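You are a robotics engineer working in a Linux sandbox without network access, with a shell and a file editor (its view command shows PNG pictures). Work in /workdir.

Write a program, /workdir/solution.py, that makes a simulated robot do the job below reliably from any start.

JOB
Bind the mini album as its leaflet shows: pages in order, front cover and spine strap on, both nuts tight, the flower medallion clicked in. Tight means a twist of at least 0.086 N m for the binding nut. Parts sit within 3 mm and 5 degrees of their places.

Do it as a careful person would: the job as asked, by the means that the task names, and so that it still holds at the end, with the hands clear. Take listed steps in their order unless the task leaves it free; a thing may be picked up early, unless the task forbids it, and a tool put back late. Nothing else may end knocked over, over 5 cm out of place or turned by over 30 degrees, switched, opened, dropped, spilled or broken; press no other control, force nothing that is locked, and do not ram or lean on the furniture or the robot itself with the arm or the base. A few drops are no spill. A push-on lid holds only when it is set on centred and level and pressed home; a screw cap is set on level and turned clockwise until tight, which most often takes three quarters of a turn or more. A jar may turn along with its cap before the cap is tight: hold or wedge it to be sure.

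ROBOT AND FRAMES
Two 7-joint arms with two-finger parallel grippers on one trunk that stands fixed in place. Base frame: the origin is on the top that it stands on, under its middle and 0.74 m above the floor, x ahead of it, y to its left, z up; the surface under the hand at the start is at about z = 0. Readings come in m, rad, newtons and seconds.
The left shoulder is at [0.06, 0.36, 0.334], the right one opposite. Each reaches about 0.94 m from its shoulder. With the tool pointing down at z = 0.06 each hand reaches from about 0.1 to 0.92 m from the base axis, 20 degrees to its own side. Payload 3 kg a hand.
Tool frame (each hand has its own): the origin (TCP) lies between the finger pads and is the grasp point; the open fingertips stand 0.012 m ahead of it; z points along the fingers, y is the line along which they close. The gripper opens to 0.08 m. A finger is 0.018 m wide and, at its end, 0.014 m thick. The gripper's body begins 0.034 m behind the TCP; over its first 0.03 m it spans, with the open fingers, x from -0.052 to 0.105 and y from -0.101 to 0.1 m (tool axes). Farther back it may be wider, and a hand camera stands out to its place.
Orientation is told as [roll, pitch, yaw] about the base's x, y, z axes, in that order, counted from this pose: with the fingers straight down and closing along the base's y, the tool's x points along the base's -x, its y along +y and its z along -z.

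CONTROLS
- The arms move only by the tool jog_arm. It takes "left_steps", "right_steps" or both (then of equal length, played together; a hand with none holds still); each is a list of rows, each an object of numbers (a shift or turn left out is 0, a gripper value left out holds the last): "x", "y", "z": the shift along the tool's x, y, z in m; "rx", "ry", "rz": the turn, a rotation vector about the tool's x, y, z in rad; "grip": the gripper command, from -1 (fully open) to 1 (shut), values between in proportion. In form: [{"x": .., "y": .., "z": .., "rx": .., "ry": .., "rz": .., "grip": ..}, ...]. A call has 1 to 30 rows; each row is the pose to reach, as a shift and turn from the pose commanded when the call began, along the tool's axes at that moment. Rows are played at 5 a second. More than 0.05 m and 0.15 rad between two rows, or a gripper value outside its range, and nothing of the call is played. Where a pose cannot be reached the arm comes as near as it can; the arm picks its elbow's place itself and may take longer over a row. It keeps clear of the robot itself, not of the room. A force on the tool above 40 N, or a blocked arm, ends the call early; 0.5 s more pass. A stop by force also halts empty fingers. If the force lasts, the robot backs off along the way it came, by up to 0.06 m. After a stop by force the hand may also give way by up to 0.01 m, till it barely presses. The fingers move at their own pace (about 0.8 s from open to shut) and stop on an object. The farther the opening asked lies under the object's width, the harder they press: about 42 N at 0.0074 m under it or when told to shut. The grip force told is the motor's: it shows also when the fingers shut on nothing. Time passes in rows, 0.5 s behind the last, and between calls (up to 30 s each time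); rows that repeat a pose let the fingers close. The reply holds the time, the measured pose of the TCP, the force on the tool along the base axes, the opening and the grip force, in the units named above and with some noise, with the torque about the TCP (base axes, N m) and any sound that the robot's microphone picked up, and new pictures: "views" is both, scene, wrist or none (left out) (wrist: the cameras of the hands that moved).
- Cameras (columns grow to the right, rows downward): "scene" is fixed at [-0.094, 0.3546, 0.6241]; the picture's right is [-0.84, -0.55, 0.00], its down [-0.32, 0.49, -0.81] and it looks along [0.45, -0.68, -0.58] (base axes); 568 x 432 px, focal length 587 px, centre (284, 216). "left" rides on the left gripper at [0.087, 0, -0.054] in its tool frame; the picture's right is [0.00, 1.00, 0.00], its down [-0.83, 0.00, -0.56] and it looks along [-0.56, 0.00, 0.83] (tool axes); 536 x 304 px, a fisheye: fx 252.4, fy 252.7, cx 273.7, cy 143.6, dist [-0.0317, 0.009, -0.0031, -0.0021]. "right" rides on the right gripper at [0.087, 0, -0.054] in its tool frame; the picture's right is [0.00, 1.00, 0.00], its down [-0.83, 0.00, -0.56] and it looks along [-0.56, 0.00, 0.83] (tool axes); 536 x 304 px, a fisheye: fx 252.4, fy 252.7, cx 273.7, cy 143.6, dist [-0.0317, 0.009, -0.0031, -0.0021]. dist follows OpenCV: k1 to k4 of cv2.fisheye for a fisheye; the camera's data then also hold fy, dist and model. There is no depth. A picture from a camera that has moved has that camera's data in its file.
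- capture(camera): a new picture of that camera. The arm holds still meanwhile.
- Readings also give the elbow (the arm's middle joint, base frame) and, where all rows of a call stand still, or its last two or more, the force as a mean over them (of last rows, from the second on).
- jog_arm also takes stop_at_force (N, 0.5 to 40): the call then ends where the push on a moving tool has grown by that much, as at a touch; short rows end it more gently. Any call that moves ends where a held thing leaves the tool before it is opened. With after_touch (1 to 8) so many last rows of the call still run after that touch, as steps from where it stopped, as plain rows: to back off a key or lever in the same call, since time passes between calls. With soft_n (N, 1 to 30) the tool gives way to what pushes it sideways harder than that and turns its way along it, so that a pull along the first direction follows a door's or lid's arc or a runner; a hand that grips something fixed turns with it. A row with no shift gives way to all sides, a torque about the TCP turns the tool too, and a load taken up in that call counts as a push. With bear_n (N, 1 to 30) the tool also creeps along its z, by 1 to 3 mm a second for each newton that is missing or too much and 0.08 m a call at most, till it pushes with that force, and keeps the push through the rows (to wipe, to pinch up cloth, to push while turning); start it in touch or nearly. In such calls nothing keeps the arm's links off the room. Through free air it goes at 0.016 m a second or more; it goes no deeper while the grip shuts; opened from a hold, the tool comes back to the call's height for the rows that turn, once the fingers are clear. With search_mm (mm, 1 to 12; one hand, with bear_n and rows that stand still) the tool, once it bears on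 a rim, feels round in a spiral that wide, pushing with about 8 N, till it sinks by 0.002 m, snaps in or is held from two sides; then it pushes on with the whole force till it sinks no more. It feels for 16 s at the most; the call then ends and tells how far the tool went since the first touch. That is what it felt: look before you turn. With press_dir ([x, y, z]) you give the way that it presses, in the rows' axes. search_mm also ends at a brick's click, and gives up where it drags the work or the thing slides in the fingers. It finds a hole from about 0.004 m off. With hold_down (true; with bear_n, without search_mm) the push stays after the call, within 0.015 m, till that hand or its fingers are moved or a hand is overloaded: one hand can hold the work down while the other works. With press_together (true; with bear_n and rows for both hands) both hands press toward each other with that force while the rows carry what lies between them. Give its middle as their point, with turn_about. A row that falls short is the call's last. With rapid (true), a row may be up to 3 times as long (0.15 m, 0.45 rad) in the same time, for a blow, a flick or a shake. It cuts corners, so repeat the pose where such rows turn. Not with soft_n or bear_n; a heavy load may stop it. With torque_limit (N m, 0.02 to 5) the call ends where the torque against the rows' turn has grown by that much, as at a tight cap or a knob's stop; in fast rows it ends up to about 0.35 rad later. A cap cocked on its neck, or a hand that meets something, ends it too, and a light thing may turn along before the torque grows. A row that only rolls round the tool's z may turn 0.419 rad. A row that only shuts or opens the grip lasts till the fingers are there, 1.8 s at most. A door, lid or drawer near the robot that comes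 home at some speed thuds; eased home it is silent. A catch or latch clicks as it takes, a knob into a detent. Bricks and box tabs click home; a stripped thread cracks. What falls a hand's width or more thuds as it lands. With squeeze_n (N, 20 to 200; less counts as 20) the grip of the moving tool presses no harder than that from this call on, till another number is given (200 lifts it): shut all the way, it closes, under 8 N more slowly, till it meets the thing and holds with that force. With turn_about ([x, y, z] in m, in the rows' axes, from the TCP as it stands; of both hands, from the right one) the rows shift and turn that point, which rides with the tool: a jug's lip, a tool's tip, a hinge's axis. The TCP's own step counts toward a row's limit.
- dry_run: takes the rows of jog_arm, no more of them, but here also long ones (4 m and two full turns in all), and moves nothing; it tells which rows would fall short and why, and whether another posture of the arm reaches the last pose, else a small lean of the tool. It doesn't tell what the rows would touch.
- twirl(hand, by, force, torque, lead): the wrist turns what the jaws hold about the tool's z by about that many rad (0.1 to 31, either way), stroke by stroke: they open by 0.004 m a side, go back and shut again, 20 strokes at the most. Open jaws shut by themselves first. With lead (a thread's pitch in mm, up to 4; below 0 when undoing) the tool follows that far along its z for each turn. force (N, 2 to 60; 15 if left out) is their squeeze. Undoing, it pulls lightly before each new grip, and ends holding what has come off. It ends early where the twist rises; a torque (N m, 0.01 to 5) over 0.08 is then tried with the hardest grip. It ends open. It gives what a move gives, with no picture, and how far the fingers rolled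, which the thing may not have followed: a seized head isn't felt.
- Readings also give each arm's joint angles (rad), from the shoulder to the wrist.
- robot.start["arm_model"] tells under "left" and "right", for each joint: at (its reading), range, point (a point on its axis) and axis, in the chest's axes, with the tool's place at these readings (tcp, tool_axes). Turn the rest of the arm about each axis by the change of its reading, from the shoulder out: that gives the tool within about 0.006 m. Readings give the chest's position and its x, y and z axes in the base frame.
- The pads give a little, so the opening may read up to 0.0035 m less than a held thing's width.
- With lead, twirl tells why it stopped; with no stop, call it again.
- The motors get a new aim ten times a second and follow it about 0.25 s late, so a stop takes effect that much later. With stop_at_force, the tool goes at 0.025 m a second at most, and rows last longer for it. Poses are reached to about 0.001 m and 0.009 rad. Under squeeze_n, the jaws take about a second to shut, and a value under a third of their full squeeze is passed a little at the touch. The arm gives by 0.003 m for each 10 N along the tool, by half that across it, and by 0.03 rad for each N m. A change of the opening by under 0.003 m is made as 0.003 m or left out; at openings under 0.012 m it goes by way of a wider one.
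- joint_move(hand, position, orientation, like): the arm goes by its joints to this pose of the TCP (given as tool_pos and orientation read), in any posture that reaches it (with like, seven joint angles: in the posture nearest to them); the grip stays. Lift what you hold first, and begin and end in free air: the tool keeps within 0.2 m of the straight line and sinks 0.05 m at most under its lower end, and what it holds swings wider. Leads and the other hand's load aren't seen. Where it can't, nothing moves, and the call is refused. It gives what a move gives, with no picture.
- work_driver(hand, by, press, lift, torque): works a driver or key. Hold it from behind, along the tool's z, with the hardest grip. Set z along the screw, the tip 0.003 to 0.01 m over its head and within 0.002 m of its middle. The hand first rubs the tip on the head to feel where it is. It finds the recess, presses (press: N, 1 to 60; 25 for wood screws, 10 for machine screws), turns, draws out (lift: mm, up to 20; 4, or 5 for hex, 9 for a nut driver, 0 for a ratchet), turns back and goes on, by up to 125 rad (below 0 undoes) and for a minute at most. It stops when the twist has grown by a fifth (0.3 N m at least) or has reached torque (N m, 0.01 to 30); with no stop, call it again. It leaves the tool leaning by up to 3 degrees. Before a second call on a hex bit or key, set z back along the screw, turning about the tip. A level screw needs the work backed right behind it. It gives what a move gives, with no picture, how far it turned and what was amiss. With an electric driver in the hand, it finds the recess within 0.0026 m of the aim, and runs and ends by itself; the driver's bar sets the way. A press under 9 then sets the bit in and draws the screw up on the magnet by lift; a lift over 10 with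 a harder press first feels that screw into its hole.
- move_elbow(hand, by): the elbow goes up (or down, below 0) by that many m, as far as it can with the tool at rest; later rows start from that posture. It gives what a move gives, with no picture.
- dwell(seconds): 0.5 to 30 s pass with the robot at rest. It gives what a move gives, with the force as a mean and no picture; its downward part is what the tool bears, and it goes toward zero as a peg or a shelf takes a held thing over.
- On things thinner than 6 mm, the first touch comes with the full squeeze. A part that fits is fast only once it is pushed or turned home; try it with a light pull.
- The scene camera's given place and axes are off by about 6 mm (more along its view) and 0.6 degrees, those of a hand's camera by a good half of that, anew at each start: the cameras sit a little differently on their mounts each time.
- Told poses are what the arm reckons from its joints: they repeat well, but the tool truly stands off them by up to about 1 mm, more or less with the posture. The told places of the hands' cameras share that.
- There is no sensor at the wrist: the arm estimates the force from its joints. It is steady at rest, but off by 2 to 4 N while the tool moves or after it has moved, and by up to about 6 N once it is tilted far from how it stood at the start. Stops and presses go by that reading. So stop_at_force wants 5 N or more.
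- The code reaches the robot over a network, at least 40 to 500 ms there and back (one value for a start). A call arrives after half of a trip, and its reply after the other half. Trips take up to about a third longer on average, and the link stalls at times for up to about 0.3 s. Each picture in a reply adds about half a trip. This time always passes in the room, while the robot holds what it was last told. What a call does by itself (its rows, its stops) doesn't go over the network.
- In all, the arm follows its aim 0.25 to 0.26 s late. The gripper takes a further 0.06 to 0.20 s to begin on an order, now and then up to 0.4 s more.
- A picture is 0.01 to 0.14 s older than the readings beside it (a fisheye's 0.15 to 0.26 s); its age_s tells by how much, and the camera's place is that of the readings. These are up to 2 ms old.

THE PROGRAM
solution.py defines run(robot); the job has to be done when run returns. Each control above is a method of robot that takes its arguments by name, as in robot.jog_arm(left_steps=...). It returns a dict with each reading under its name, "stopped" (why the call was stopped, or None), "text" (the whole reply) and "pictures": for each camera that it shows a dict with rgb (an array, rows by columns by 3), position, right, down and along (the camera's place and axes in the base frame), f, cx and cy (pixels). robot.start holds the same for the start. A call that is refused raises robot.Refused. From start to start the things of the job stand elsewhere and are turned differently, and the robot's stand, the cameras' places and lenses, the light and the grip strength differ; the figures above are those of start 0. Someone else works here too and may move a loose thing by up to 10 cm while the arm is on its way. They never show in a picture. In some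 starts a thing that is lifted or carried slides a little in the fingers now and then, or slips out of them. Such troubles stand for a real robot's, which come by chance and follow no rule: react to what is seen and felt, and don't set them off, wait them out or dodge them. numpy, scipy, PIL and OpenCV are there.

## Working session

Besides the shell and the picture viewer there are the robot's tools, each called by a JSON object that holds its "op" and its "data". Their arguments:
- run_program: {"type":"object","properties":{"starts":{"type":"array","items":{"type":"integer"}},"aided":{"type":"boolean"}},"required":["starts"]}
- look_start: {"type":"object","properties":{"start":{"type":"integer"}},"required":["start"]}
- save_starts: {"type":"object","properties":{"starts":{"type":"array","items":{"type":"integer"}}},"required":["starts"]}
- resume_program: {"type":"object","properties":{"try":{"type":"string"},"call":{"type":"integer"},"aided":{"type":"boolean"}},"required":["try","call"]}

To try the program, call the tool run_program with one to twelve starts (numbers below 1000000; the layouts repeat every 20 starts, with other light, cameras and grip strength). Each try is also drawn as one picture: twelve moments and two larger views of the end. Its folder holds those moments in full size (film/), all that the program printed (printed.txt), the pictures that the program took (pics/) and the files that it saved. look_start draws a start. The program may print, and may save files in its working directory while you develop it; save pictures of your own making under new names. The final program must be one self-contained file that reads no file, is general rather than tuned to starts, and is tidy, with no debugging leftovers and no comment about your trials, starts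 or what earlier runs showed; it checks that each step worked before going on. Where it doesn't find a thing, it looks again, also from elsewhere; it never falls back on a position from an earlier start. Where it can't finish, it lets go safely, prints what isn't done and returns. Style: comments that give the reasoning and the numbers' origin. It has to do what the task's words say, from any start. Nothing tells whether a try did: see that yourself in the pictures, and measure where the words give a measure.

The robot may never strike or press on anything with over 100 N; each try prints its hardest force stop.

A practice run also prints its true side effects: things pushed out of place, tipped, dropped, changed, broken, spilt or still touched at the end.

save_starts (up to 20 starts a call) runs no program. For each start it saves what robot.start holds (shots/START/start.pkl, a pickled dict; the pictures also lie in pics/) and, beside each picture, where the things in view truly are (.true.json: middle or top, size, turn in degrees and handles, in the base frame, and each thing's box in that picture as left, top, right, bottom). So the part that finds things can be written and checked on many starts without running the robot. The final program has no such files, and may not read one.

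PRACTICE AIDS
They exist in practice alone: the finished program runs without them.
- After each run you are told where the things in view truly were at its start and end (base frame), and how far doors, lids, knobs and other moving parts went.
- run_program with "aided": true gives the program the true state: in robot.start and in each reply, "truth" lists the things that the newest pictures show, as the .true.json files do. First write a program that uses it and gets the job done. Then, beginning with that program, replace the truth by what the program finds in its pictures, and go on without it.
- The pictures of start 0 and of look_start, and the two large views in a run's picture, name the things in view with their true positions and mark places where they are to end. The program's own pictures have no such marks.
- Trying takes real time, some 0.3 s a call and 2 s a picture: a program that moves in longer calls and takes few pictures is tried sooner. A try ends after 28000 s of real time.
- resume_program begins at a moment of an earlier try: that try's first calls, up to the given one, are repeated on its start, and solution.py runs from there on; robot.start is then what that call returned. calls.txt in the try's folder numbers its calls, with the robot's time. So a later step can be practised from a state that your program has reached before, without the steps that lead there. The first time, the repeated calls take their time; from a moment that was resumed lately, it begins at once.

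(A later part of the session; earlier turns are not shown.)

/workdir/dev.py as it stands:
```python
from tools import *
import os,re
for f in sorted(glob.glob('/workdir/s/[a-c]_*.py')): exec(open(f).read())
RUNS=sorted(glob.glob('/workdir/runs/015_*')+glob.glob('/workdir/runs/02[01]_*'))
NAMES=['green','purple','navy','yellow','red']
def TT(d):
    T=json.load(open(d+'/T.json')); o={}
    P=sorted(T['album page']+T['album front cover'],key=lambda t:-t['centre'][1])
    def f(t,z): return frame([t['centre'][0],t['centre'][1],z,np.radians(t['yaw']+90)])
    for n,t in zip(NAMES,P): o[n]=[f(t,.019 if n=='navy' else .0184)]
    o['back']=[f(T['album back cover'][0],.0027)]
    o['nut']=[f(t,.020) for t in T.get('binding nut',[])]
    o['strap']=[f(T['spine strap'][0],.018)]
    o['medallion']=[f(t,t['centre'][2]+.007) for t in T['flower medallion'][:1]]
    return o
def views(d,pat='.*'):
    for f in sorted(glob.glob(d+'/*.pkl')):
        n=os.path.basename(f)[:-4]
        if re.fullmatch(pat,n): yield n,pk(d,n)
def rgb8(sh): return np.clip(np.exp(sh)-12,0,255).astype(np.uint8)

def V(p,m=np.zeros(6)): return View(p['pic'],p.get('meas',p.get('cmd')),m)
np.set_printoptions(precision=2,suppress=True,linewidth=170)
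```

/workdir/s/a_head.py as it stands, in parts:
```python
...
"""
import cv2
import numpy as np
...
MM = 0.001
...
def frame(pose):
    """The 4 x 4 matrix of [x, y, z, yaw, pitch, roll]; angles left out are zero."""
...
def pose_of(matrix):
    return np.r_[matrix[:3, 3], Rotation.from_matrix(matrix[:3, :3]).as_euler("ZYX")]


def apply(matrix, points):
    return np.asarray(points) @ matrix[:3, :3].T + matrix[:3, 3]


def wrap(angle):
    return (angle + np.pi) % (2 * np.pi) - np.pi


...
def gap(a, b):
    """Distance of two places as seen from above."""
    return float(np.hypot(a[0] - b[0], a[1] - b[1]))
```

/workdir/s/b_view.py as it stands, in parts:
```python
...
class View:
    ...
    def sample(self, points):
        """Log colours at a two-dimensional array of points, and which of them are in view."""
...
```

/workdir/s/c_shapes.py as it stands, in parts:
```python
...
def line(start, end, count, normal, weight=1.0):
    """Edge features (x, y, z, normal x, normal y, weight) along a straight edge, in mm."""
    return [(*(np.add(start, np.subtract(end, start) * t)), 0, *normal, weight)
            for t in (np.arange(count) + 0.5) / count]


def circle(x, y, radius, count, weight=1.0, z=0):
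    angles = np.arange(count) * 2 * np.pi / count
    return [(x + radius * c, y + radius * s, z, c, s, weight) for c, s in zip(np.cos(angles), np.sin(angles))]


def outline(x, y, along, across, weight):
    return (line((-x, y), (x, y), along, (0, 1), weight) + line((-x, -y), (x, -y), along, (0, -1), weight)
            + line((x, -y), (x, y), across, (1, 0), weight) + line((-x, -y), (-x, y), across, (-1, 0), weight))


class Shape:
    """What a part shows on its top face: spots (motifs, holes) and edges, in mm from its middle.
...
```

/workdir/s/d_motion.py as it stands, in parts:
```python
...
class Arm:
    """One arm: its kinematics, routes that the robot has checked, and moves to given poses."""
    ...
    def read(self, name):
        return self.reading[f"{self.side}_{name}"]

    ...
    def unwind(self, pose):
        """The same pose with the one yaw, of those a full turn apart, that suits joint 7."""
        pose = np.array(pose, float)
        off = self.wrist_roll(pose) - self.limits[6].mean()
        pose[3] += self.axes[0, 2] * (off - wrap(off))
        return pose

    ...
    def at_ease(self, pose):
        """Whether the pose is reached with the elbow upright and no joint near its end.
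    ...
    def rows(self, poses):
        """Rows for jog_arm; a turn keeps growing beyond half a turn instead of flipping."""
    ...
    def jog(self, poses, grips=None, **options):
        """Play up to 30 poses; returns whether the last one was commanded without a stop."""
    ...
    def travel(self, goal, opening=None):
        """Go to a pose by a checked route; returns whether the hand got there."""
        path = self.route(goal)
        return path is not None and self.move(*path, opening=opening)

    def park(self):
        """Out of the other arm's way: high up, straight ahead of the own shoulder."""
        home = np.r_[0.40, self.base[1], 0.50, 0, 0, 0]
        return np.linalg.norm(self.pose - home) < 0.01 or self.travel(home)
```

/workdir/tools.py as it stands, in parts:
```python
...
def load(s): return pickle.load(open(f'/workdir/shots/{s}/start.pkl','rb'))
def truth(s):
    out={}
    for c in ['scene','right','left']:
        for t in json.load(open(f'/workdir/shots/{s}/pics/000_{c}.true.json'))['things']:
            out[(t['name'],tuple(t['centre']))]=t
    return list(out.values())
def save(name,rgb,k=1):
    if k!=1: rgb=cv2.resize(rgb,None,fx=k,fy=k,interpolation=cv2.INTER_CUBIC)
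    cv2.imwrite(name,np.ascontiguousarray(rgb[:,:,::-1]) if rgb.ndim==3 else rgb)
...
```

```bash
cd /workdir && ls v | head -80; python - <<'E'
from dev import *
ims=[]
for d in RUNS[-3:]:
    T=json.load(open(d+'/T.json')); print(T['album leaflet'][0], T['flower medallion'][0], T['spine strap'][0]['yaw'])
for s in range(20):
    T=truth(s); print(s,[(t['yaw'],t.get('tilt')) for t in T if t['name']=='flower medallion'][:1],[t['yaw'] for t in T if t['name']=='spine strap'][:1],[t['yaw'] for t in T if t['name']=='binding nut'][:2],end=' | ')
im=load(18)['pictures']['scene']['rgb']; save('v/a.png',im,2.5)
E
```

```text
a.png
b.png
c.png
m0.png
m1.png
m2.png
m3.png
{'name': 'album leaflet', 'centre': [0.558, -0.119, 0.133], 'size': [0.42, 0.193, 0.265], 'yaw': -83.0, 'tilt': 0, 'foot_top_z': [0.0, 0.265]} {'name': 'flower medallion', 'centre': [0.172, 0.035, 0.02], 'size': [0.026, 0.026, 0.013], 'yaw': -82.0, 'tilt': 0, 'foot_top_z': [0.013, 0.027]} -82.0
{'name': 'album leaflet', 'centre': [0.614, -0.282, 0.133], 'size': [0.42, 0.193, 0.265], 'yaw': -92.0, 'tilt': 0, 'foot_top_z': [0.0, 0.265]} {'name': 'flower medallion', 'centre': [0.267, -0.183, 0.02], 'size': [0.026, 0.026, 0.013], 'yaw': -63.0, 'tilt': 0, 'foot_top_z': [0.013, 0.027]} -63.0
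{'name': 'album leaflet', 'centre': [0.63, -0.046, 0.133], 'size': [0.42, 0.193, 0.265], 'yaw': -91.0, 'tilt': 0, 'foot_top_z': [0.0, 0.265]} {'name': 'flower medallion', 'centre': [0.243, -0.015, 0.017], 'size': [0.026, 0.026, 0.013], 'yaw': -27.0, 'tilt': 27, 'foot_top_z': [0.005, 0.03]} -86.0
0 [(-65.0, 0)] [-65.0] [112.0, 112.0] | 1 [(-83.0, 0)] [-83.0] [83.0, 105.0] | 2 [(-69.0, 0)] [-69.0] [104.0, 104.0] | 3 [(-97.0, 0)] [-97.0] [94.0, -11.0] | 4 [(-62.0, 0)] [-62.0] [91.0, 91.0] | 5 [(-93.0, 0)] [-93.0] [84.0, -125.0] | 6 [(-100.0, 0)] [-100.0] [66.0, 66.0] | 7 [(-126.0, 0)] [-126.0] [] | 8 [(-93.0, 0)] [-93.0] [] | 9 [(-116.0, 0)] [-116.0] [-42.0, 10.0] | 10 [(-69.0, 0)] [-69.0] [121.0, 121.0] | 11 [(-82.0, 0)] [-82.0] [] | 12 [(-110.0, 0)] [-110.0] [] | 13 [(-116.0, 0)] [-116.0] [67.0, 55.0] | 14 [(-63.0, 0)] [-63.0] [168.0, 76.0] | 15 [(80.0, 29)] [-86.0] [109.0, 39.0] | 16 [(-27.0, 27)] [-86.0] [66.0, 66.0] | 17 [(-104.0, 0)] [-104.0] [78.0, 78.0] | 18 [(-73.0, 0)] [-73.0] [97.0, 97.0] | 19 [(-110.0, 0)] [-110.0] [86.0, 86.0] | 
```

View /workdir/v/a.png

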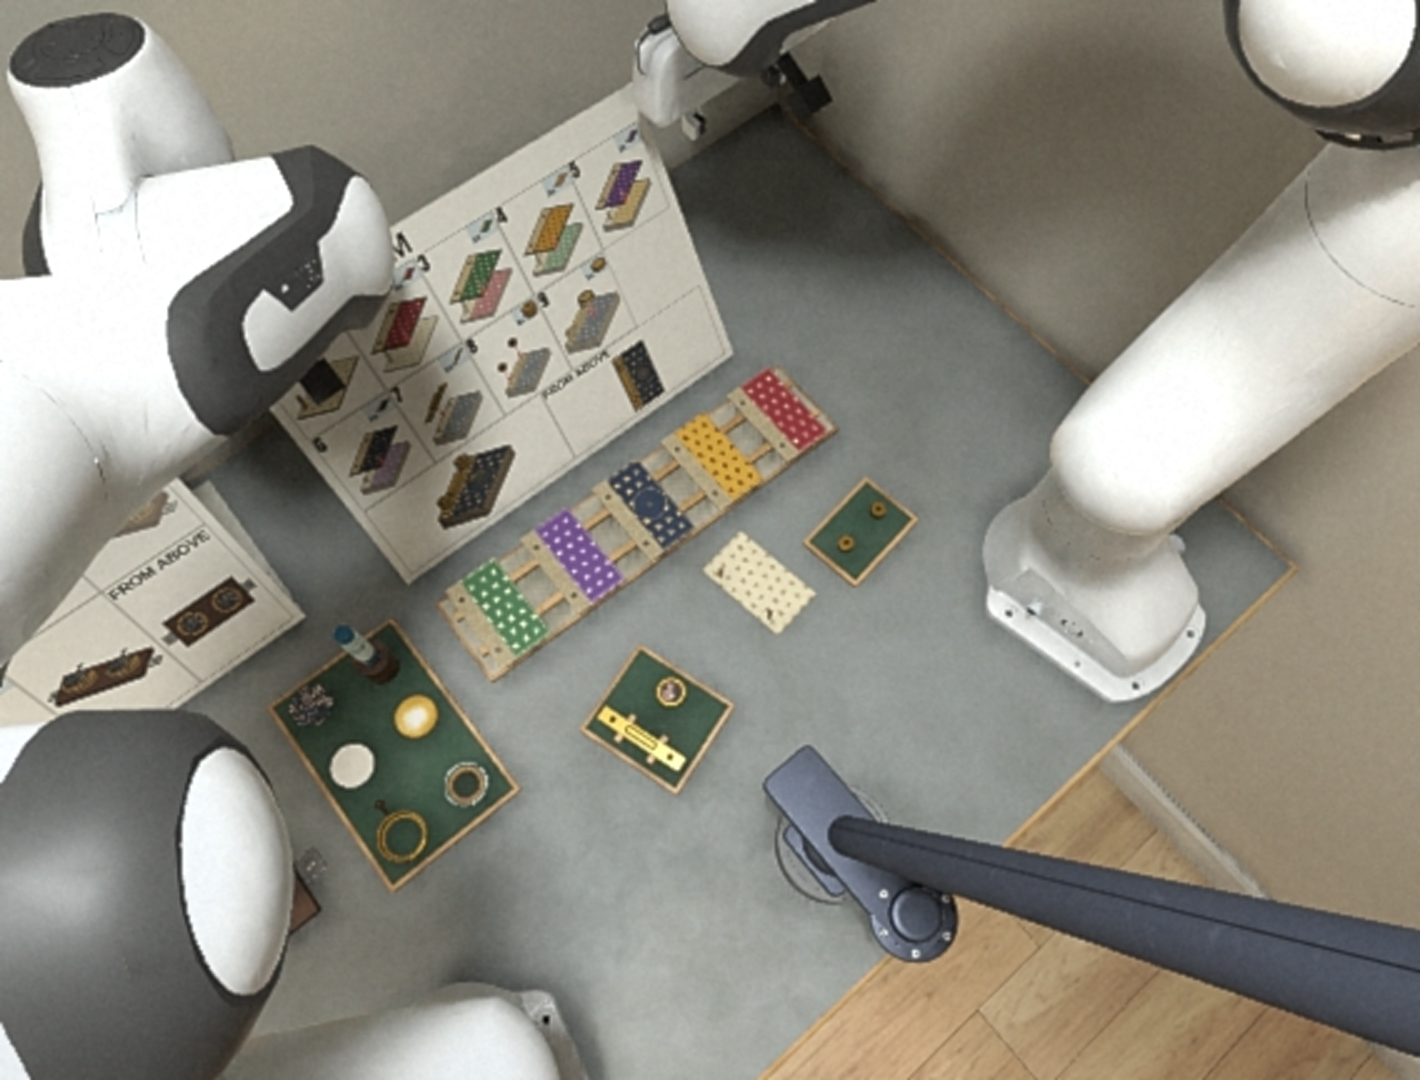

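```bash
cd /workdir && cat > s/z_d4.py <<'E'

LOG=open('log.txt','w')
def log(*a): print(*a,file=LOG,flush=True)
def run(robot):
    L=Arm(robot,'left'); R=Arm(robot,'right')
    R.park()
    def probe(A,centre,az,yaw,z,pitch=0):
        u=np.array([np.cos(az),np.sin(az)])
        rs=np.arange(0.33,0.075,-0.01)
        poses=[A.unwind(np.r_[centre+u*r,z,yaw,pitch,0]) for r in rs]
        mid=(poses[0]+A.pose)/2
        if not all(A.at_ease(p) for p in poses[:3]): return '-'
        t=robot.dry_run(**{A.side+'_steps':A.rows([mid]+poses)})['text']
        import re
        m=re.search(r'[Rr]ows? (\d+)',t)
        ease=[r for r,p in zip(rs,poses) if A.at_ease(p)]
        if 'fall short' not in t: return 'all(%d)'%round(100*min(ease))
        k=int(m.group(1))-2
        if yaw==0: log('   ',t[:400])
        return '%d%s(%d)'%(round(100*rs[max(k,0)]),'b' if 'body' in t else 'a' if 'other arm' in t else '?',round(100*min(ease)))
    L.travel(np.r_[0.33,-0.05,0.2,-1,0,0])
    for az in (-0.5,0,0.3):
        log('mast',az,[(round(y,1),probe(L,np.zeros(2),az,y,0.025)) for y in np.arange(0.5,-4,-0.5).tolist()])
    for az in (0.7,1.2):
      for pitch in (0,-0.25):
        log('rightbase',az,pitch,[(round(y,1),probe(L,R.base,az,y,0.025,pitch)) for y in np.arange(0.5,-4,-0.5).tolist()])
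    # noise of the moment reading
    for s in (0.5,0.5,0.5,0.5,5,5,5,5):
        r=robot.dwell(seconds=s); log(s,r['left_moment'],r['left_contact_force'])
    log(r['text'])
    for k in range(4):
        L.jog([L.pose]*10); log('rows',L.read('moment'),L.read('contact_force'))
    L.park(); R.travel(np.r_[0.35,-0.1,0.2,0,0,0])
    for az in (0.0,0.7,1.2):
      for pitch in (0,0.55):
        log('ownbase',az,pitch,[(round(y,1),probe(R,R.base,az,y,0.025,pitch)) for y in np.arange(2.5,-2.6,-0.5).tolist()])
    for az in (0,0.6):
        log('mastR',az,[(round(y,1),probe(R,np.zeros(2),az,y,0.025)) for y in np.arange(2.5,-2.6,-0.5).tolist()])
    log(robot.start['arm_model']['right']['range'])
E
cat s/a_head.py s/d_motion.py s/z_d4.py > solution.py
```

```text
(no output)
```

{"op": "run_program", "data": {"starts": [30], "aided": true}}

```text
start 30: the program ran to its end; ended at 62 s after 151 calls; force stops 0; side effects: none; picture: runs/023_start30/film.png
truly, at the start (base frame, m): album back cover middle [0.259, -0.169, 0.012], turned -88.0 degrees; album page middle [0.409, -0.333, 0.017], turned -90.0 degrees; album page middle [0.409, 0.019, 0.017], turned -90.0 degrees; album page middle [0.409, -0.245, 0.017], turned -90.0 degrees; album page middle [0.409, -0.069, 0.017], turned -90.0 degrees; album front cover middle [0.409, -0.157, 0.018], turned -90.0 degrees; spine strap middle [0.263, -0.023, 0.021], turned -69.0 degrees; binding nut middle [0.214, -0.291, 0.014], turned 121.0 degrees; binding nut middle [0.24, -0.334, 0.014], turned 121.0 degrees; flower medallion middle [0.281, -0.07, 0.02], turned -69.0 degrees; brush glue middle [0.445, 0.12, 0.068], turned -90.0 degrees; navy card back middle [0.452, 0.19, 0.019], turned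 -90.0 degrees; album leaflet middle [0.609, -0.24, 0.133], turned -87.0 degrees; charm leaflet middle [0.634, 0.36, 0.133], turned -90.0 degrees; inked core middle [0.38, 0.12, 0.02], turned -90.0 degrees; nut board middle [0.227, -0.313, 0.004], turned -59.0 degrees
truly, at the end (base frame, m): album back cover middle [0.259, -0.169, 0.012], turned -88.0 degrees; album page middle [0.409, -0.333, 0.017], turned -90.0 degrees; album page middle [0.409, 0.019, 0.017], turned -90.0 degrees; album page middle [0.409, -0.245, 0.017], turned -90.0 degrees; album page middle [0.409, -0.069, 0.017], turned -90.0 degrees; album front cover middle [0.409, -0.157, 0.018], turned -90.0 degrees; spine strap middle [0.263, -0.023, 0.021], turned -69.0 degrees; binding nut middle [0.214, -0.291, 0.014], turned 121.0 degrees; binding nut middle [0.24, -0.334, 0.014], turned 121.0 degrees; flower medallion middle [0.281, -0.07, 0.02], turned -69.0 degrees; page board middle [0.409, -0.157, 0.008], turned -90.0 degrees; trim board middle [0.272, -0.048, 0.008], turned -69.0 degrees; brush glue middle [0.445, 0.12, 0.068], turned -90.0 degrees; inked core middle [0.38, 0.12, 0.02], turned -90.0 degrees; glass cabochon middle [0.3, 0.12, 0.018], turned -90.0 degrees; album leaflet middle [0.609, -0.24, 0.133], turned -87.0 degrees
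```

```bash
cd /workdir && cat runs/023*/log.txt | cut -c1-330 | awk '!/^    /||c++<5'
```

```text
    left hand would fall short: row 26, 27 (row 26: the arm would meet the robot's body; short by 0.005 m and 0.0 rad; no clear posture reaches the last pose from here; it does with the tool turned by [0.0, 0.262, 0.0] rad about the base axes)
mast -0.5 [(0.5, '13b(20)'), (0.0, '9b(8)'), (-0.5, '13b(8)'), (-1.0, '9b(8)'), (-1.5, '10b(8)'), (-2.0, '13b(8)'), (-2.5, '11b(8)'), (-3.0, 'all(8)'), (-3.5, '8b(8)')]
    left hand would fall short: row 22, 23, 24, 25, 26, 27 (row 22: the arm would meet the robot's body; short by 0.011 m and 0.0 rad; no clear posture reaches the last pose from here; it does with the tool turned by [0.0, 0.524, 0.0] rad about the base axes)
mast 0 [(0.5, '9b(15)'), (0.0, '13b(8)'), (-0.5, '9b(8)'), (-1.0, '10b(8)'), (-1.5, '13b(8)'), (-2.0, '11b(8)'), (-2.5, 'all(8)'), (-3.0, '8b(8)'), (-3.5, '8b(8)')]
    left hand would fall short: row 22, 23, 24, 25, 26, 27 (row 22: the arm would meet the robot's body; short by 0.004 m and 0.0 rad; no clear posture reaches the last pose from here; it does with the tool turned by [-0.524, 0.0, 0.0] rad about the base axes)
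mast 0.3 [(0.5, '13b(15)'), (0.0, '13b(8)'), (-0.5, '8b(8)'), (-1.0, '12b(8)'), (-1.5, '13b(8)'), (-2.0, '9b(8)'), (-2.5, '8b(8)'), (-3.0, '8b(8)'), (-3.5, 'all(8)')]
    left hand would fall short: row 18, 19, 20, 21, 22, 23, 24, 25, 26, 27 (row 18: the arm would meet the robot's body; short by 0.006 m and 0.0 rad; no clear posture reaches the last pose from here)
rightbase 0.7 0 [(0.5, '21b(20)'), (0.0, '17b(8)'), (-0.5, '19b(8)'), (-1.0, '20b(8)'), (-1.5, '18b(8)'), (-2.0, '15b(8)'), (-2.5, '15b(8)'), (-3.0, '15b(8)'), (-3.5, '19b(8)')]
    left hand would fall short: row 17, 18, 19, 20, 21, 22, 23, 24, 25, 26, 27 (row 17: the arm would meet the other arm; short by 0.004 m and 0.0 rad; no clear posture reaches the last pose from here)
rightbase 0.7 -0.25 [(0.5, '-'), (0.0, '18a(13)'), (-0.5, '20b(8)'), (-1.0, '20b(8)'), (-1.5, '16b(8)'), (-2.0, '14b(8)'), (-2.5, '14b(8)'), (-3.0, '14b(8)'), (-3.5, '17b(8)')]
rightbase 1.2 0 [(0.5, '16b(31)'), (0.0, '19b(8)'), (-0.5, '20b(8)'), (-1.0, '17b(8)'), (-1.5, '15a(8)'), (-2.0, '15a(8)'), (-2.5, '15a(8)'), (-3.0, '19b(8)'), (-3.5, '20b(8)')]
rightbase 1.2 -0.25 [(0.5, '-'), (0.0, '-'), (-0.5, '-'), (-1.0, '-'), (-1.5, '14b(8)'), (-2.0, '14b(8)'), (-2.5, '14b(8)'), (-3.0, '18b(8)'), (-3.5, '20b(8)')]
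0.5 [0.09, -0.22, 0.1] [-1.0, -0.4, 0.8]
0.5 [0.06, -0.21, 0.1] [-1.0, -0.1, 0.8]
0.5 [0.08, -0.22, 0.11] [-1.1, -0.4, 1.0]
0.5 [0.08, -0.23, 0.1] [-1.1, -0.3, 0.8]
5 [0.06, -0.22, 0.11] [-1.1, -0.1, 0.9]
5 [0.05, -0.22, 0.11] [-1.0, -0.1, 0.8]
5 [0.07, -0.22, 0.12] [-1.0, -0.3, 1.0]
5 [0.07, -0.2, 0.12] [-0.8, -0.3, 0.6]
time: 37.8
left_tool_pos: [0.3301, -0.0504, 0.1999]
left_orientation: [0.0, 0.0, -1.002]
left_contact_force: [-0.8, -0.3, 0.6]
left_mean force: [-0.95, -0.22, 0.83]
left_moment: [0.07, -0.2, 0.12]
left_opening: 0.08
left_finger_force: 0.1
left_joint angles: [0.62, 0.035, 0.368, 2.409, -0.019, 0.702, 0.0]
left_elbow: [0.114, 0.285, 0.6472]
right_tool_pos: [0.4002, -0.3598, 0.4997]
right_orientation: [0.0, -0.002, 0.002]
right_contact_force: [-0.7, 0.7, -1.1]
right_mean force: [-0.78, 0.71, -1.19]
right_moment: [-0.14, -0.09, 0.05]
right_opening: 0.08
right_finger_force: 0.0
right_joint angles: [-0.281, -0.693, 0.19, 2.265, 0.122, 1.559, -0.136]
right_elbow: [-0.0699, -0.3061, 0.629]
chest position: [-0.0, -0.0001, 0.3342]
chest axes: [[1.0, 0.0, 0.0], [0.0, 1.0, 0.0], [0.0, 0.0, 1.0]]
rows [0.05, -0.22, 0.12] [-1.0, -0.2, 0.8]
rows [0.06, -0.2, 0.11] [-0.9, -0.2, 0.9]
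rows [0.06, -0.21, 0.11] [-0.9, -0.2, 0.8]
rows [0.06, -0.24, 0.11] [-1.2, -0.3, 0.8]
ownbase 0.0 0 [(2.5, '15b(30)'), (2.0, '19b(30)'), (1.5, '20b(30)'), (1.0, '18b(30)'), (0.5, '18b(30)'), (0.0, '20?(30)'), (-0.5, '19b(30)'), (-1.0, '18b(30)'), (-1.5, '20b(30)'), (-2.0, '-'), (-2.5, '-')]
ownbase 0.0 0.55 [(2.5, '21?(24)'), (2.0, '21b(23)'), (1.5, '19b(21)'), (1.0, '17b(20)'), (0.5, '15b(19)'), (0.0, '15?(18)'), (-0.5, '16?(19)'), (-1.0, '15b(20)'), (-1.5, '19b(21)'), (-2.0, '21b(23)'), (-2.5, '-')]
ownbase 0.7 0 [(2.5, '20b(30)'), (2.0, '20b(30)'), (1.5, '16b(30)'), (1.0, '20b(30)'), (0.5, '21b(30)'), (0.0, '17b(30)'), (-0.5, '19b(30)'), (-1.0, '20b(30)'), (-1.5, '-'), (-2.0, '-'), (-2.5, '15b(30)')]
ownbase 0.7 0.55 [(2.5, '21b(22)'), (2.0, '19b(20)'), (1.5, '14b(19)'), (1.0, '17b(18)'), (0.5, '16b(18)'), (0.0, '15b(19)'), (-0.5, '18b(20)'), (-1.0, '20b(22)'), (-1.5, '22b(23)'), (-2.0, '-'), (-2.5, '-')]
ownbase 1.2 0 [(2.5, '20b(30)'), (2.0, '16b(30)'), (1.5, '20b(30)'), (1.0, '21b(30)'), (0.5, '17b(30)'), (0.0, '19b(30)'), (-0.5, '20b(30)'), (-1.0, '-'), (-1.5, '-'), (-2.0, '15b(30)'), (-2.5, '15b(30)')]
ownbase 1.2 0.55 [(2.5, '18b(20)'), (2.0, '16b(19)'), (1.5, '16b(18)'), (1.0, '16b(18)'), (0.5, '15b(19)'), (0.0, '18b(20)'), (-0.5, '20b(22)'), (-1.0, '22b(23)'), (-1.5, '-'), (-2.0, '-'), (-2.5, '22?(24)')]
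mastR 0 [(2.5, 'all(8)'), (2.0, '11b(8)'), (1.5, '13b(8)'), (1.0, '10b(8)'), (0.5, '9b(8)'), (0.0, '13b(8)'), (-0.5, '9b(15)'), (-1.0, '-'), (-1.5, '-'), (-2.0, '11b(8)'), (-2.5, 'all(8)')]
mastR 0.6 [(2.5, '12b(8)'), (2.0, '13b(8)'), (1.5, '9b(8)'), (1.0, '11b(8)'), (0.5, '13b(8)'), (0.0, 'all(8)'), (-0.5, '14b(22)'), (-1.0, '-'), (-1.5, '-'), (-2.0, '8b(8)'), (-2.5, '8b(8)')]
[[-2.86234, 2.86234], [-1.72788, 1.72788], [-2.86234, 2.86234], [0.10472, 3.03687], [-2.86234, 2.86234], [-0.57596, 3.12414], [-3.64774, 2.07694]]
```

```bash
cd /workdir
git init -q . 2>/dev/null; rm -rf .git
mv s/c_z.py src/c_z_old.py; mv s/z_d*.py src/
cat > s/c_tkit.py <<'E'

# ----------------------------------------------------------------------------------------- kit
# Sizes and colours were measured on the kit. A card's frame has x along its length and y toward
# its spine; every part's origin lies in the middle of its top face.

POSTS = np.array([[32, 21, 0], [-32, 21, 0]]) * MM  # on the back cover; also the cards' holes
POST_TIP = 0.024
SOCKET = np.array([0, -8, 0]) * MM  # the medallion's hole in the front cover
# Log ratios of red to green and of green to blue, with the grey top as neutral.
TINTS = {"red": (0.76, -0.06), "green": (-0.32, 0.28), "yellow": (0.24, 0.76),
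         "purple": (0.32, -0.47), "navy": (-0.11, -0.22)}


def box(x, y0, y1, band=0):
    """Points of a rectangle, in mm; with `band`, of a strip that wide around it instead."""
    grid = np.mgrid[-x - band:x + band + 0.1, y0 - band:y1 + band + 0.1].reshape(2, -1).T
    outside = np.maximum(np.abs(grid[:, 0]) - x, np.maximum(y0 - grid[:, 1], grid[:, 1] - y1))
    return grid[outside > 1.5] if band else grid


def ring(inner, outer):
    grid = np.mgrid[-outer:outer + 0.1:0.5, -outer:outer + 0.1:0.5].reshape(2, -1).T
    return grid[(np.hypot(*grid.T) >= inner) & (np.hypot(*grid.T) <= outer)]


@dataclass(eq=False)
class Part:
    name: str
    width: float  # between the fingers
    thickness: float
    rest: float  # height of its top where the kit presents it
    seat: float  # and in the finished album
    period: float  # the turn after which it looks the same; 0 if it is round
    shape: Shape  # for measuring it
    template: list  # for finding it: (cue, weight, points in mm)
    least: float  # template score below which it is not this part


def card(name, colour, motif, phase, thickness, seat):
    """A page or cover, printed with a staggered 12.5 mm lattice of light (+1) or dark motifs."""
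    grid = np.array([(12.5 * row, 6.25 * (row % 2) + 12.5 * column)
                     for row in range(-3, 4) for column in range(-3, 3)]) + phase
    grid = grid[(grid[:, 1] > -23) & (grid[:, 1] < (8 if colour else 19))]
    if colour == "navy":  # no motifs in the medallion's ring
        grid = grid[np.hypot(grid[:, 0], grid[:, 1] + 8) > 21]
    spots = [(x, y, 3.2, motif, 1) for x, y in grid]
    # Edges and holes have depth, which shifts them in a slanted view; they count little.
    edges = outline(50, 29, 5, 3, 0.03)
    template = [("dots", 0.5 * motif, grid), ("dots", -0.5 * motif, np.r_[grid + [6, 0], grid - [6, 0]])]
    if colour:  # the colour ends at the plain spine; the card waits on rails 0.016 high
        spots += [(x, 21, 2.8, -1, 0.03) for x in (-32, 32)]
        edges += line((-50, 12.5), (50, 12.5), 4, (0, 1), 0.03)
        template += [(colour, 0.7, box(48, -27, 10)), (colour, -0.7, box(50, -29, 12.5, 8))]
    else:
        template += [("pale", 0.6, box(46, -25, 25, 3.5)), ("pale", -0.6, box(50, -29, 29, 6))]
    rest = 0.016 + thickness if colour else seat
    return Part(name, 0.058, thickness, rest, seat, 2 * np.pi, Shape(spots, edges), template, 0.4)


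BACK = card("back cover", None, -1, (0.25, 4.3), 0.0027, 0.0027)
CARDS = [  # in the order of the leaflet's steps 2 to 6
    card("red page", "red", 1, (0.55, -0.3), 0.0024, 0.0051),
    card("green page", "green", 1, (-0.9, -0.3), 0.0024, 0.0075),
    card("yellow page", "yellow", -1, (-0.9, -0.3), 0.0024, 0.0099),
    card("purple page", "purple", 1, (0.55, -0.3), 0.0024, 0.0123),
    card("front cover", "navy", 1, (-0.9, -0.3), 0.003, 0.0153)]
FRONT = CARDS[-1]
STRAP = Part("spine strap", 0.013, 0.002, 0.018, 0.0173, np.pi,
             Shape([(x, 0, 3, -1, 1) for x in (-32, 32)], outline(45, 6.5, 8, 1, 0.3)),
             [("brass", 0.7, box(43, -5, 5)), ("brass", -0.8, box(45, -6.5, 6.5, 6)),
              ("dark", 0.5, np.r_[ring(0, 1.5) + [32, 0], ring(0, 1.5) - [32, 0]])], 0.7)
NUT = Part("binding nut", 0.016, 0.012, 0.020, 0.0293, 0,
           Shape([(0, 0, 2.6, -1, 1)], circle(0, 0, 7.7, 12, 0.2, z=-1)),  # its top is chamfered
           [("brass", 0.7, ring(3.5, 7)), ("brass", -0.8, ring(11, 14)), ("dark", 0.5, ring(0, 1.5))], 0.7)
MEDALLION = Part("flower medallion", 0.026, 0.0135, 0.0265, 0.0265, 0,
                 Shape([], circle(0, 0, 11, 24)),  # where its glass meets the rim
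                 [("brass", 0.7, ring(11.3, 12.5)), ("brass", -0.6, ring(0, 9)), ("brass", -0.4, ring(16, 19)),
                  ("face", 0.7, ring(0, 9)), ("face", -0.5, ring(11.5, 13))], 0.55)


def cues(view, middle, half, z, cell):
    """Maps of what tells parts apart, seen from above on the plane at height z."""
    xs, ys = (np.arange(m - h, m + h, cell) for m, h in zip(middle, half))
    points = np.dstack([*np.meshgrid(xs, ys, indexing="ij"), np.full((len(xs), len(ys)), z)])
    shades, seen = view.sample(points)

    def blur(image, size):
        return cv2.GaussianBlur(image, (0, 0), size * MM / cell)

    def ramp(value, span):
        return np.clip(value / span, 0, 1)

    light, tint = shades.mean(2), -np.diff(shades, axis=2)
    red, yellow = tint[..., 0], tint[..., 1]
    smooth, dots = blur(tint, 2), blur(light, 1.5) - blur(light, 4.5)
    maps = {name: np.exp(-((smooth - colour) ** 2).sum(2) / (0.45 * np.hypot(*colour)) ** 2)
            for name, colour in TINTS.items()}
    maps["dots"] = np.clip(dots / (2.5 * blur(np.abs(dots), 10) + 0.01), -1, 1)
    maps["pale"] = ramp(light - blur(light, 25) + yellow, 0.25)
    # Brass is yellow, or white where it mirrors a lamp.
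    glare = ramp(light - blur(light, 12) - 0.1, 0.15) * ramp(0.2 - np.abs(red), 0.1)
    maps["brass"] = np.maximum(ramp(yellow - 0.22, 0.25) * (red > -0.05), glare)
    maps["dark"] = np.clip((blur(light, 3.5) - blur(light, 1)) / 0.2, -1, 1)
    maps["face"] = ramp(red - np.abs(yellow - 0.05) + 0.1, 0.15)  # pink flowers on grey
    return points, {name: (image * seen).astype(np.float32) for name, image in maps.items()}


def sweep(view, part, middle, half, z):
    """Level poses at which the part's template suits the picture: (score, pose), best first."""
    cell = 2 if part.width > 0.03 else 1  # mm
    points, maps = cues(view, middle, half, z, cell * MM)
    size = int(max(np.abs(spots).max() for _, _, spots in part.template) * 1.2 / cell) + 2
    peaks = []
    for yaw in np.arange(0, max(part.period, 0.01), 0.04 * cell):
        kernels = {cue: np.zeros((2 * size + 1, 2 * size + 1), np.float32) for cue, _, _ in part.template}
        for cue, weight, spots in part.template:
            cells = np.round(spots @ frame([0, 0, 0, yaw])[:2, :2].T / cell).astype(int) + size
            np.add.at(kernels[cue], tuple(cells.T), weight / len(spots))
        score = sum(cv2.filter2D(maps[cue], -1, kernel, borderType=cv2.BORDER_CONSTANT)
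                    for cue, kernel in kernels.items())
        tops = np.argwhere((score == cv2.dilate(score, np.ones((5, 5)))) & (score > part.least))
        peaks += [(score[i, j], np.r_[points[i, j], yaw]) for i, j in tops]
    kept = []
    for score, pose in sorted(peaks, key=lambda peak: -peak[0])[:300]:
        if all(gap(pose, other) > 8 * MM or abs(wrap(pose[3] - other[3])) > 0.4 for _, other in kept):
            kept.append((score, pose))
    return [(score, frame(pose)) for score, pose in kept[:5]]


def posts_stand(view, pose):
    """Whether the back cover's posts are on the side where this pose puts them."""
    def contrast(feet):
        shafts = apply(pose, feet[:, None] + np.outer(np.linspace(0.003, 0.019, 9), [0, 0, 1]))
        shades = view.sample(shafts)[0]
        return np.mean(shades[..., 0] - 2 * shades[..., 2])  # darker and yellower than the card
    return contrast(POSTS) > contrast(-POSTS)


def locate(view, part, middle, half, z):
    """Where the part may lie within `half` of `middle`: (merit, pose), best first."""
    # A card is large enough to show its height and tilt in one picture; the small parts are not.
    spread = [0.005, 0.005, 0.004, 0.1, 0.02, 0.02] if part.width > 0.03 else [0.005, 0.005, 1e-5, 0.1, 1e-5, 1e-5]
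    found = []
    for score, guess in sweep(view, part, middle, half, z):
        pose, share = part.shape.fit([view], guess, spread)
        if share > 0.4 and (part is not BACK or posts_stand(view, pose)):
            found.append((score + share, pose))
    return sorted(found, key=lambda lead: -lead[0])
E
sed -i 's/^import cv2$/from dataclasses import dataclass\n\nimport cv2/' s/a_head.py
cat > t12.py <<'E'
from dev import *
import time
KEY={BACK:'back',STRAP:'strap',NUT:'nut',MEDALLION:'medallion'}; KEY.update(zip(CARDS,['red','green','yellow','purple','navy']))
t0=time.time()
for d in RUNS[::2]:
    T=TT(d)
    for n,p in views(d,'s[1-5]'):
        v=V(p); o=''
        for part,key in KEY.items():
            c=locate(v,part,(.29,p['cmd'][1]),(.24,.3),part.rest)
            if c: o+=' '+key[:3]
            for s,P in c[:3]:
                e=min([gap(P[:2,3],Q[:2,3])+(abs(wrap(pose_of(P)[3]-pose_of(Q)[3]))>1 and part.period>4) for Q in T[key]]+[1])
                o+=' %s%.1f'%('*' if e<.011 else '',s)
        print(d[-2:],n,o)
print(time.time()-t0)
E
python t12.py
```

```text
12 s1  bac 1.4 1.3 str *1.3 1.3 1.2 nut *2.1 *1.7 1.3 med *1.9 red *2.2 1.9 1.7 gre *2.1 1.8 1.7 yel *2.2 1.8 1.6 pur *2.0 1.7 1.7 nav *1.8 1.4 1.2
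12 s2  bac 1.3 1.2 str 1.5 1.5 1.3 nut *2.2 *2.0 1.4 red *2.2 1.9 1.6 gre 1.6 1.5 1.3 yel *2.2 1.8 1.6 pur 1.6 1.4 1.3 nav *1.9 1.6 1.4
15 s1  bac *1.9 1.7 1.5 str *1.9 1.7 1.4 nut *2.2 *1.7 1.5 med *1.8 red *1.5 1.4 1.3 gre 1.5 1.4 1.3 yel *2.2 1.8 1.6 pur *2.1 1.8 1.8 nav *2.0 1.7 1.5
15 s2  bac *1.8 str 1.3 nut *2.0 *2.0 1.4 med *1.3 red *2.2 1.9 1.7 gre 1.5 1.4 1.3 yel *2.0 1.7 1.6 pur *2.1 1.8 1.8 nav 1.3 1.3 1.3
33 s1  bac 1.4 1.2 str 1.5 1.4 nut 1.4 1.3 red *2.3 1.8 1.7 gre *2.1 1.8 1.7 yel *2.2 1.8 1.7 pur *2.2 1.7 1.7 nav *1.9 1.5 1.3
33 s2  bac 1.3 1.2 1.1 str 1.3 red *2.1 1.9 1.8 gre 1.5 1.5 1.5 yel *2.2 1.7 1.7 pur *2.1 1.9 1.6 nav *1.8 1.4 1.4
33 s3  bac *1.5 str 1.4 1.4 1.4 nut *2.1 *2.1 1.2 red *2.2 1.9 1.8 gre 1.5 1.5 1.4 yel *1.4 1.3 1.3 pur *2.1 1.9 1.6 nav 1.5 1.4 1.4
33 s4  bac *1.6 1.3 str *1.9 1.5 nut *2.0 *1.8 1.5 med *1.8 red 1.3 1.2 1.1 gre *1.7 1.6 1.4 yel *2.2 1.8 1.7 pur 1.3 1.2 *1.2 nav *1.7 1.3 1.3
33 s5  bac *1.6 1.4 1.3 str *1.8 1.8 1.6 nut *2.0 *1.7 1.6 med *1.8 red 1.6 1.4 1.3 gre *2.1 1.8 1.5 yel *2.1 1.7 1.6 pur *2.1 1.8 1.6 nav 1.6 1.4 1.2
25 s1  bac 1.4 1.3 str 1.3 1.2 nut 1.4 1.3 1.2 red 1.7 1.4 1.4 gre *2.1 1.8 1.7 yel *2.2 1.9 1.7 pur *2.2 2.0 1.6 nav *2.0 1.7 1.5
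25 s2  bac 1.4 1.0 str 1.2 nut 1.3 1.3 1.2 red *2.2 1.9 1.7 gre *2.1 1.9 1.8 yel *2.1 1.9 1.6 pur *2.1 1.9 1.6 nav *2.0 1.6 1.4
25 s3  bac *1.8 1.4 str 1.3 1.2 nut *2.1 *1.2 red *2.2 1.9 1.8 gre *1.9 1.5 1.4 yel *2.2 1.9 1.7 pur *2.1 1.9 1.6 nav *1.5 1.5 1.2
25 s4  bac *1.9 str *1.9 *1.8 1.8 nut *2.1 *2.0 1.3 med *1.9 red *2.3 1.9 1.7 gre *1.8 1.5 1.5 yel 1.6 *1.6 1.4 pur *2.2 1.9 1.7 nav *1.8 1.6 1.4
25 s5  bac *1.8 1.1 str 1.7 1.5 1.4 nut *2.0 *1.9 1.5 med *2.0 red 1.6 1.5 1.5 gre *2.1 1.9 1.8 yel *1.5 1.3 1.3 pur *2.1 1.8 1.7 nav *2.0 1.6 1.5
28 s1  bac 1.3 1.1 *1.0 str 1.6 1.5 1.3 nut 1.6 1.5 1.4 red 1.7 1.5 1.5 gre *2.2 2.0 1.8 yel *2.2 1.9 1.7 pur *2.2 1.9 1.8 nav *2.1 1.7 1.5
28 s2  bac 1.5 1.3 *1.3 str 1.5 1.5 1.2 nut 1.6 1.5 1.5 red *2.2 1.9 1.7 gre *2.1 2.0 1.7 yel *2.1 2.0 1.7 pur *2.1 1.9 1.7 nav *1.9 1.7 1.5
28 s3  bac *1.9 1.3 str 1.3 nut *1.9 *1.8 1.7 red *2.2 2.0 1.7 gre *2.2 2.0 1.7 yel *2.2 1.9 1.8 pur *2.0 1.8 1.8 nav 1.6 1.5 1.4
28 s4  bac *1.9 1.5 1.3 str *2.0 *1.8 1.6 nut *2.1 *2.0 1.5 med *2.0 red *2.0 1.8 1.8 gre 1.5 1.4 1.4 yel 1.2 1.1 1.1 pur *2.1 1.9 1.8 nav *1.8 1.5 1.4
28 s5  bac *1.8 1.3 str *2.0 *1.9 1.7 nut *1.9 *1.9 *1.7 med *1.9 red 1.5 1.4 1.4 gre *2.2 1.9 1.9 yel 1.1 1.1 1.1 pur 1.5 1.5 1.4 nav *2.1 1.7 1.6
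30 s1  bac *1.4 1.3 1.3 str 1.6 1.5 *1.4 nut 1.5 1.4 1.3 med *1.7 1.4 red 1.7 1.4 1.3 gre *2.2 1.8 1.8 yel *2.2 1.9 1.8 pur *2.2 1.8 1.6 nav *2.1 1.6 1.5
30 s2  bac 1.4 1.3 *1.3 str 1.3 nut 1.4 1.4 med *1.5 red *2.3 1.9 1.6 gre *2.2 2.0 1.6 yel *2.2 1.7 1.7 pur *2.2 1.8 1.6 nav *2.0 1.5 1.4
30 s3  bac *1.9 1.4 str *1.8 1.3 1.3 nut *2.2 *2.0 1.3 med *1.6 red *2.1 1.9 1.8 gre *2.0 1.8 1.6 yel *2.2 1.8 1.7 pur 1.6 1.4 1.3 nav *1.6 1.3 1.2
30 s4  bac *2.0 1.5 1.4 str *2.1 1.3 1.2 nut *2.2 *2.1 1.3 med *1.8 red 1.5 1.3 1.3 gre *1.8 1.7 *1.6 yel *1.1 1.0 1.0 pur *2.1 1.8 1.7 nav *1.8 1.3 1.3
30 s5  bac *1.7 1.2 str *2.0 *1.8 1.6 nut 1.4 1.4 1.4 med *1.8 red 1.5 1.4 1.3 gre *2.1 1.8 1.7 yel 1.0 1.0 1.0 pur 1.5 1.4 1.3 nav 1.5 1.2 1.2
34 s1  bac 0.9 0.8 str 1.8 1.6 1.6 nut 1.6 1.5 1.5 med *1.9 red 1.6 1.6 1.4 gre *2.2 1.9 1.7 pur *2.2 1.9 1.7 nav 1.6 1.5 1.2
34 s2  bac 1.6 1.4 1.4 str 1.7 1.6 1.5 nut 1.6 1.6 1.5 med *2.1 red *2.2 1.9 1.7 gre *2.1 1.8 1.7 yel *2.2 1.9 1.7 pur *2.1 2.0 1.7 nav *1.9 1.6 1.4
34 s3  bac *1.9 1.6 1.4 str *1.9 1.7 1.6 nut *2.1 *2.0 1.5 med *2.1 red *1.9 1.7 1.7 gre *1.9 1.8 1.7 yel 1.1 1.1 1.0 pur *2.1 1.9 1.8 nav *1.8 1.5 1.5
34 s4  bac *1.9 str *1.9 1.7 1.5 nut 1.5 1.5 1.4 med *1.9 1.4 red 1.5 1.3 1.1 gre *2.2 1.9 1.6 yel 1.1 1.1 1.1 pur 1.5 1.3 1.1 nav 1.6 1.2 *1.2
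34 s5  str *2.0 1.8 1.6 nut 1.7 1.5 1.5 med *1.7 red 1.1 1.0 1.0 gre 1.4 *1.4 1.3 pur 1.1 1.1 1.0 nav 1.0 0.9 0.9
186.65507197380066
```

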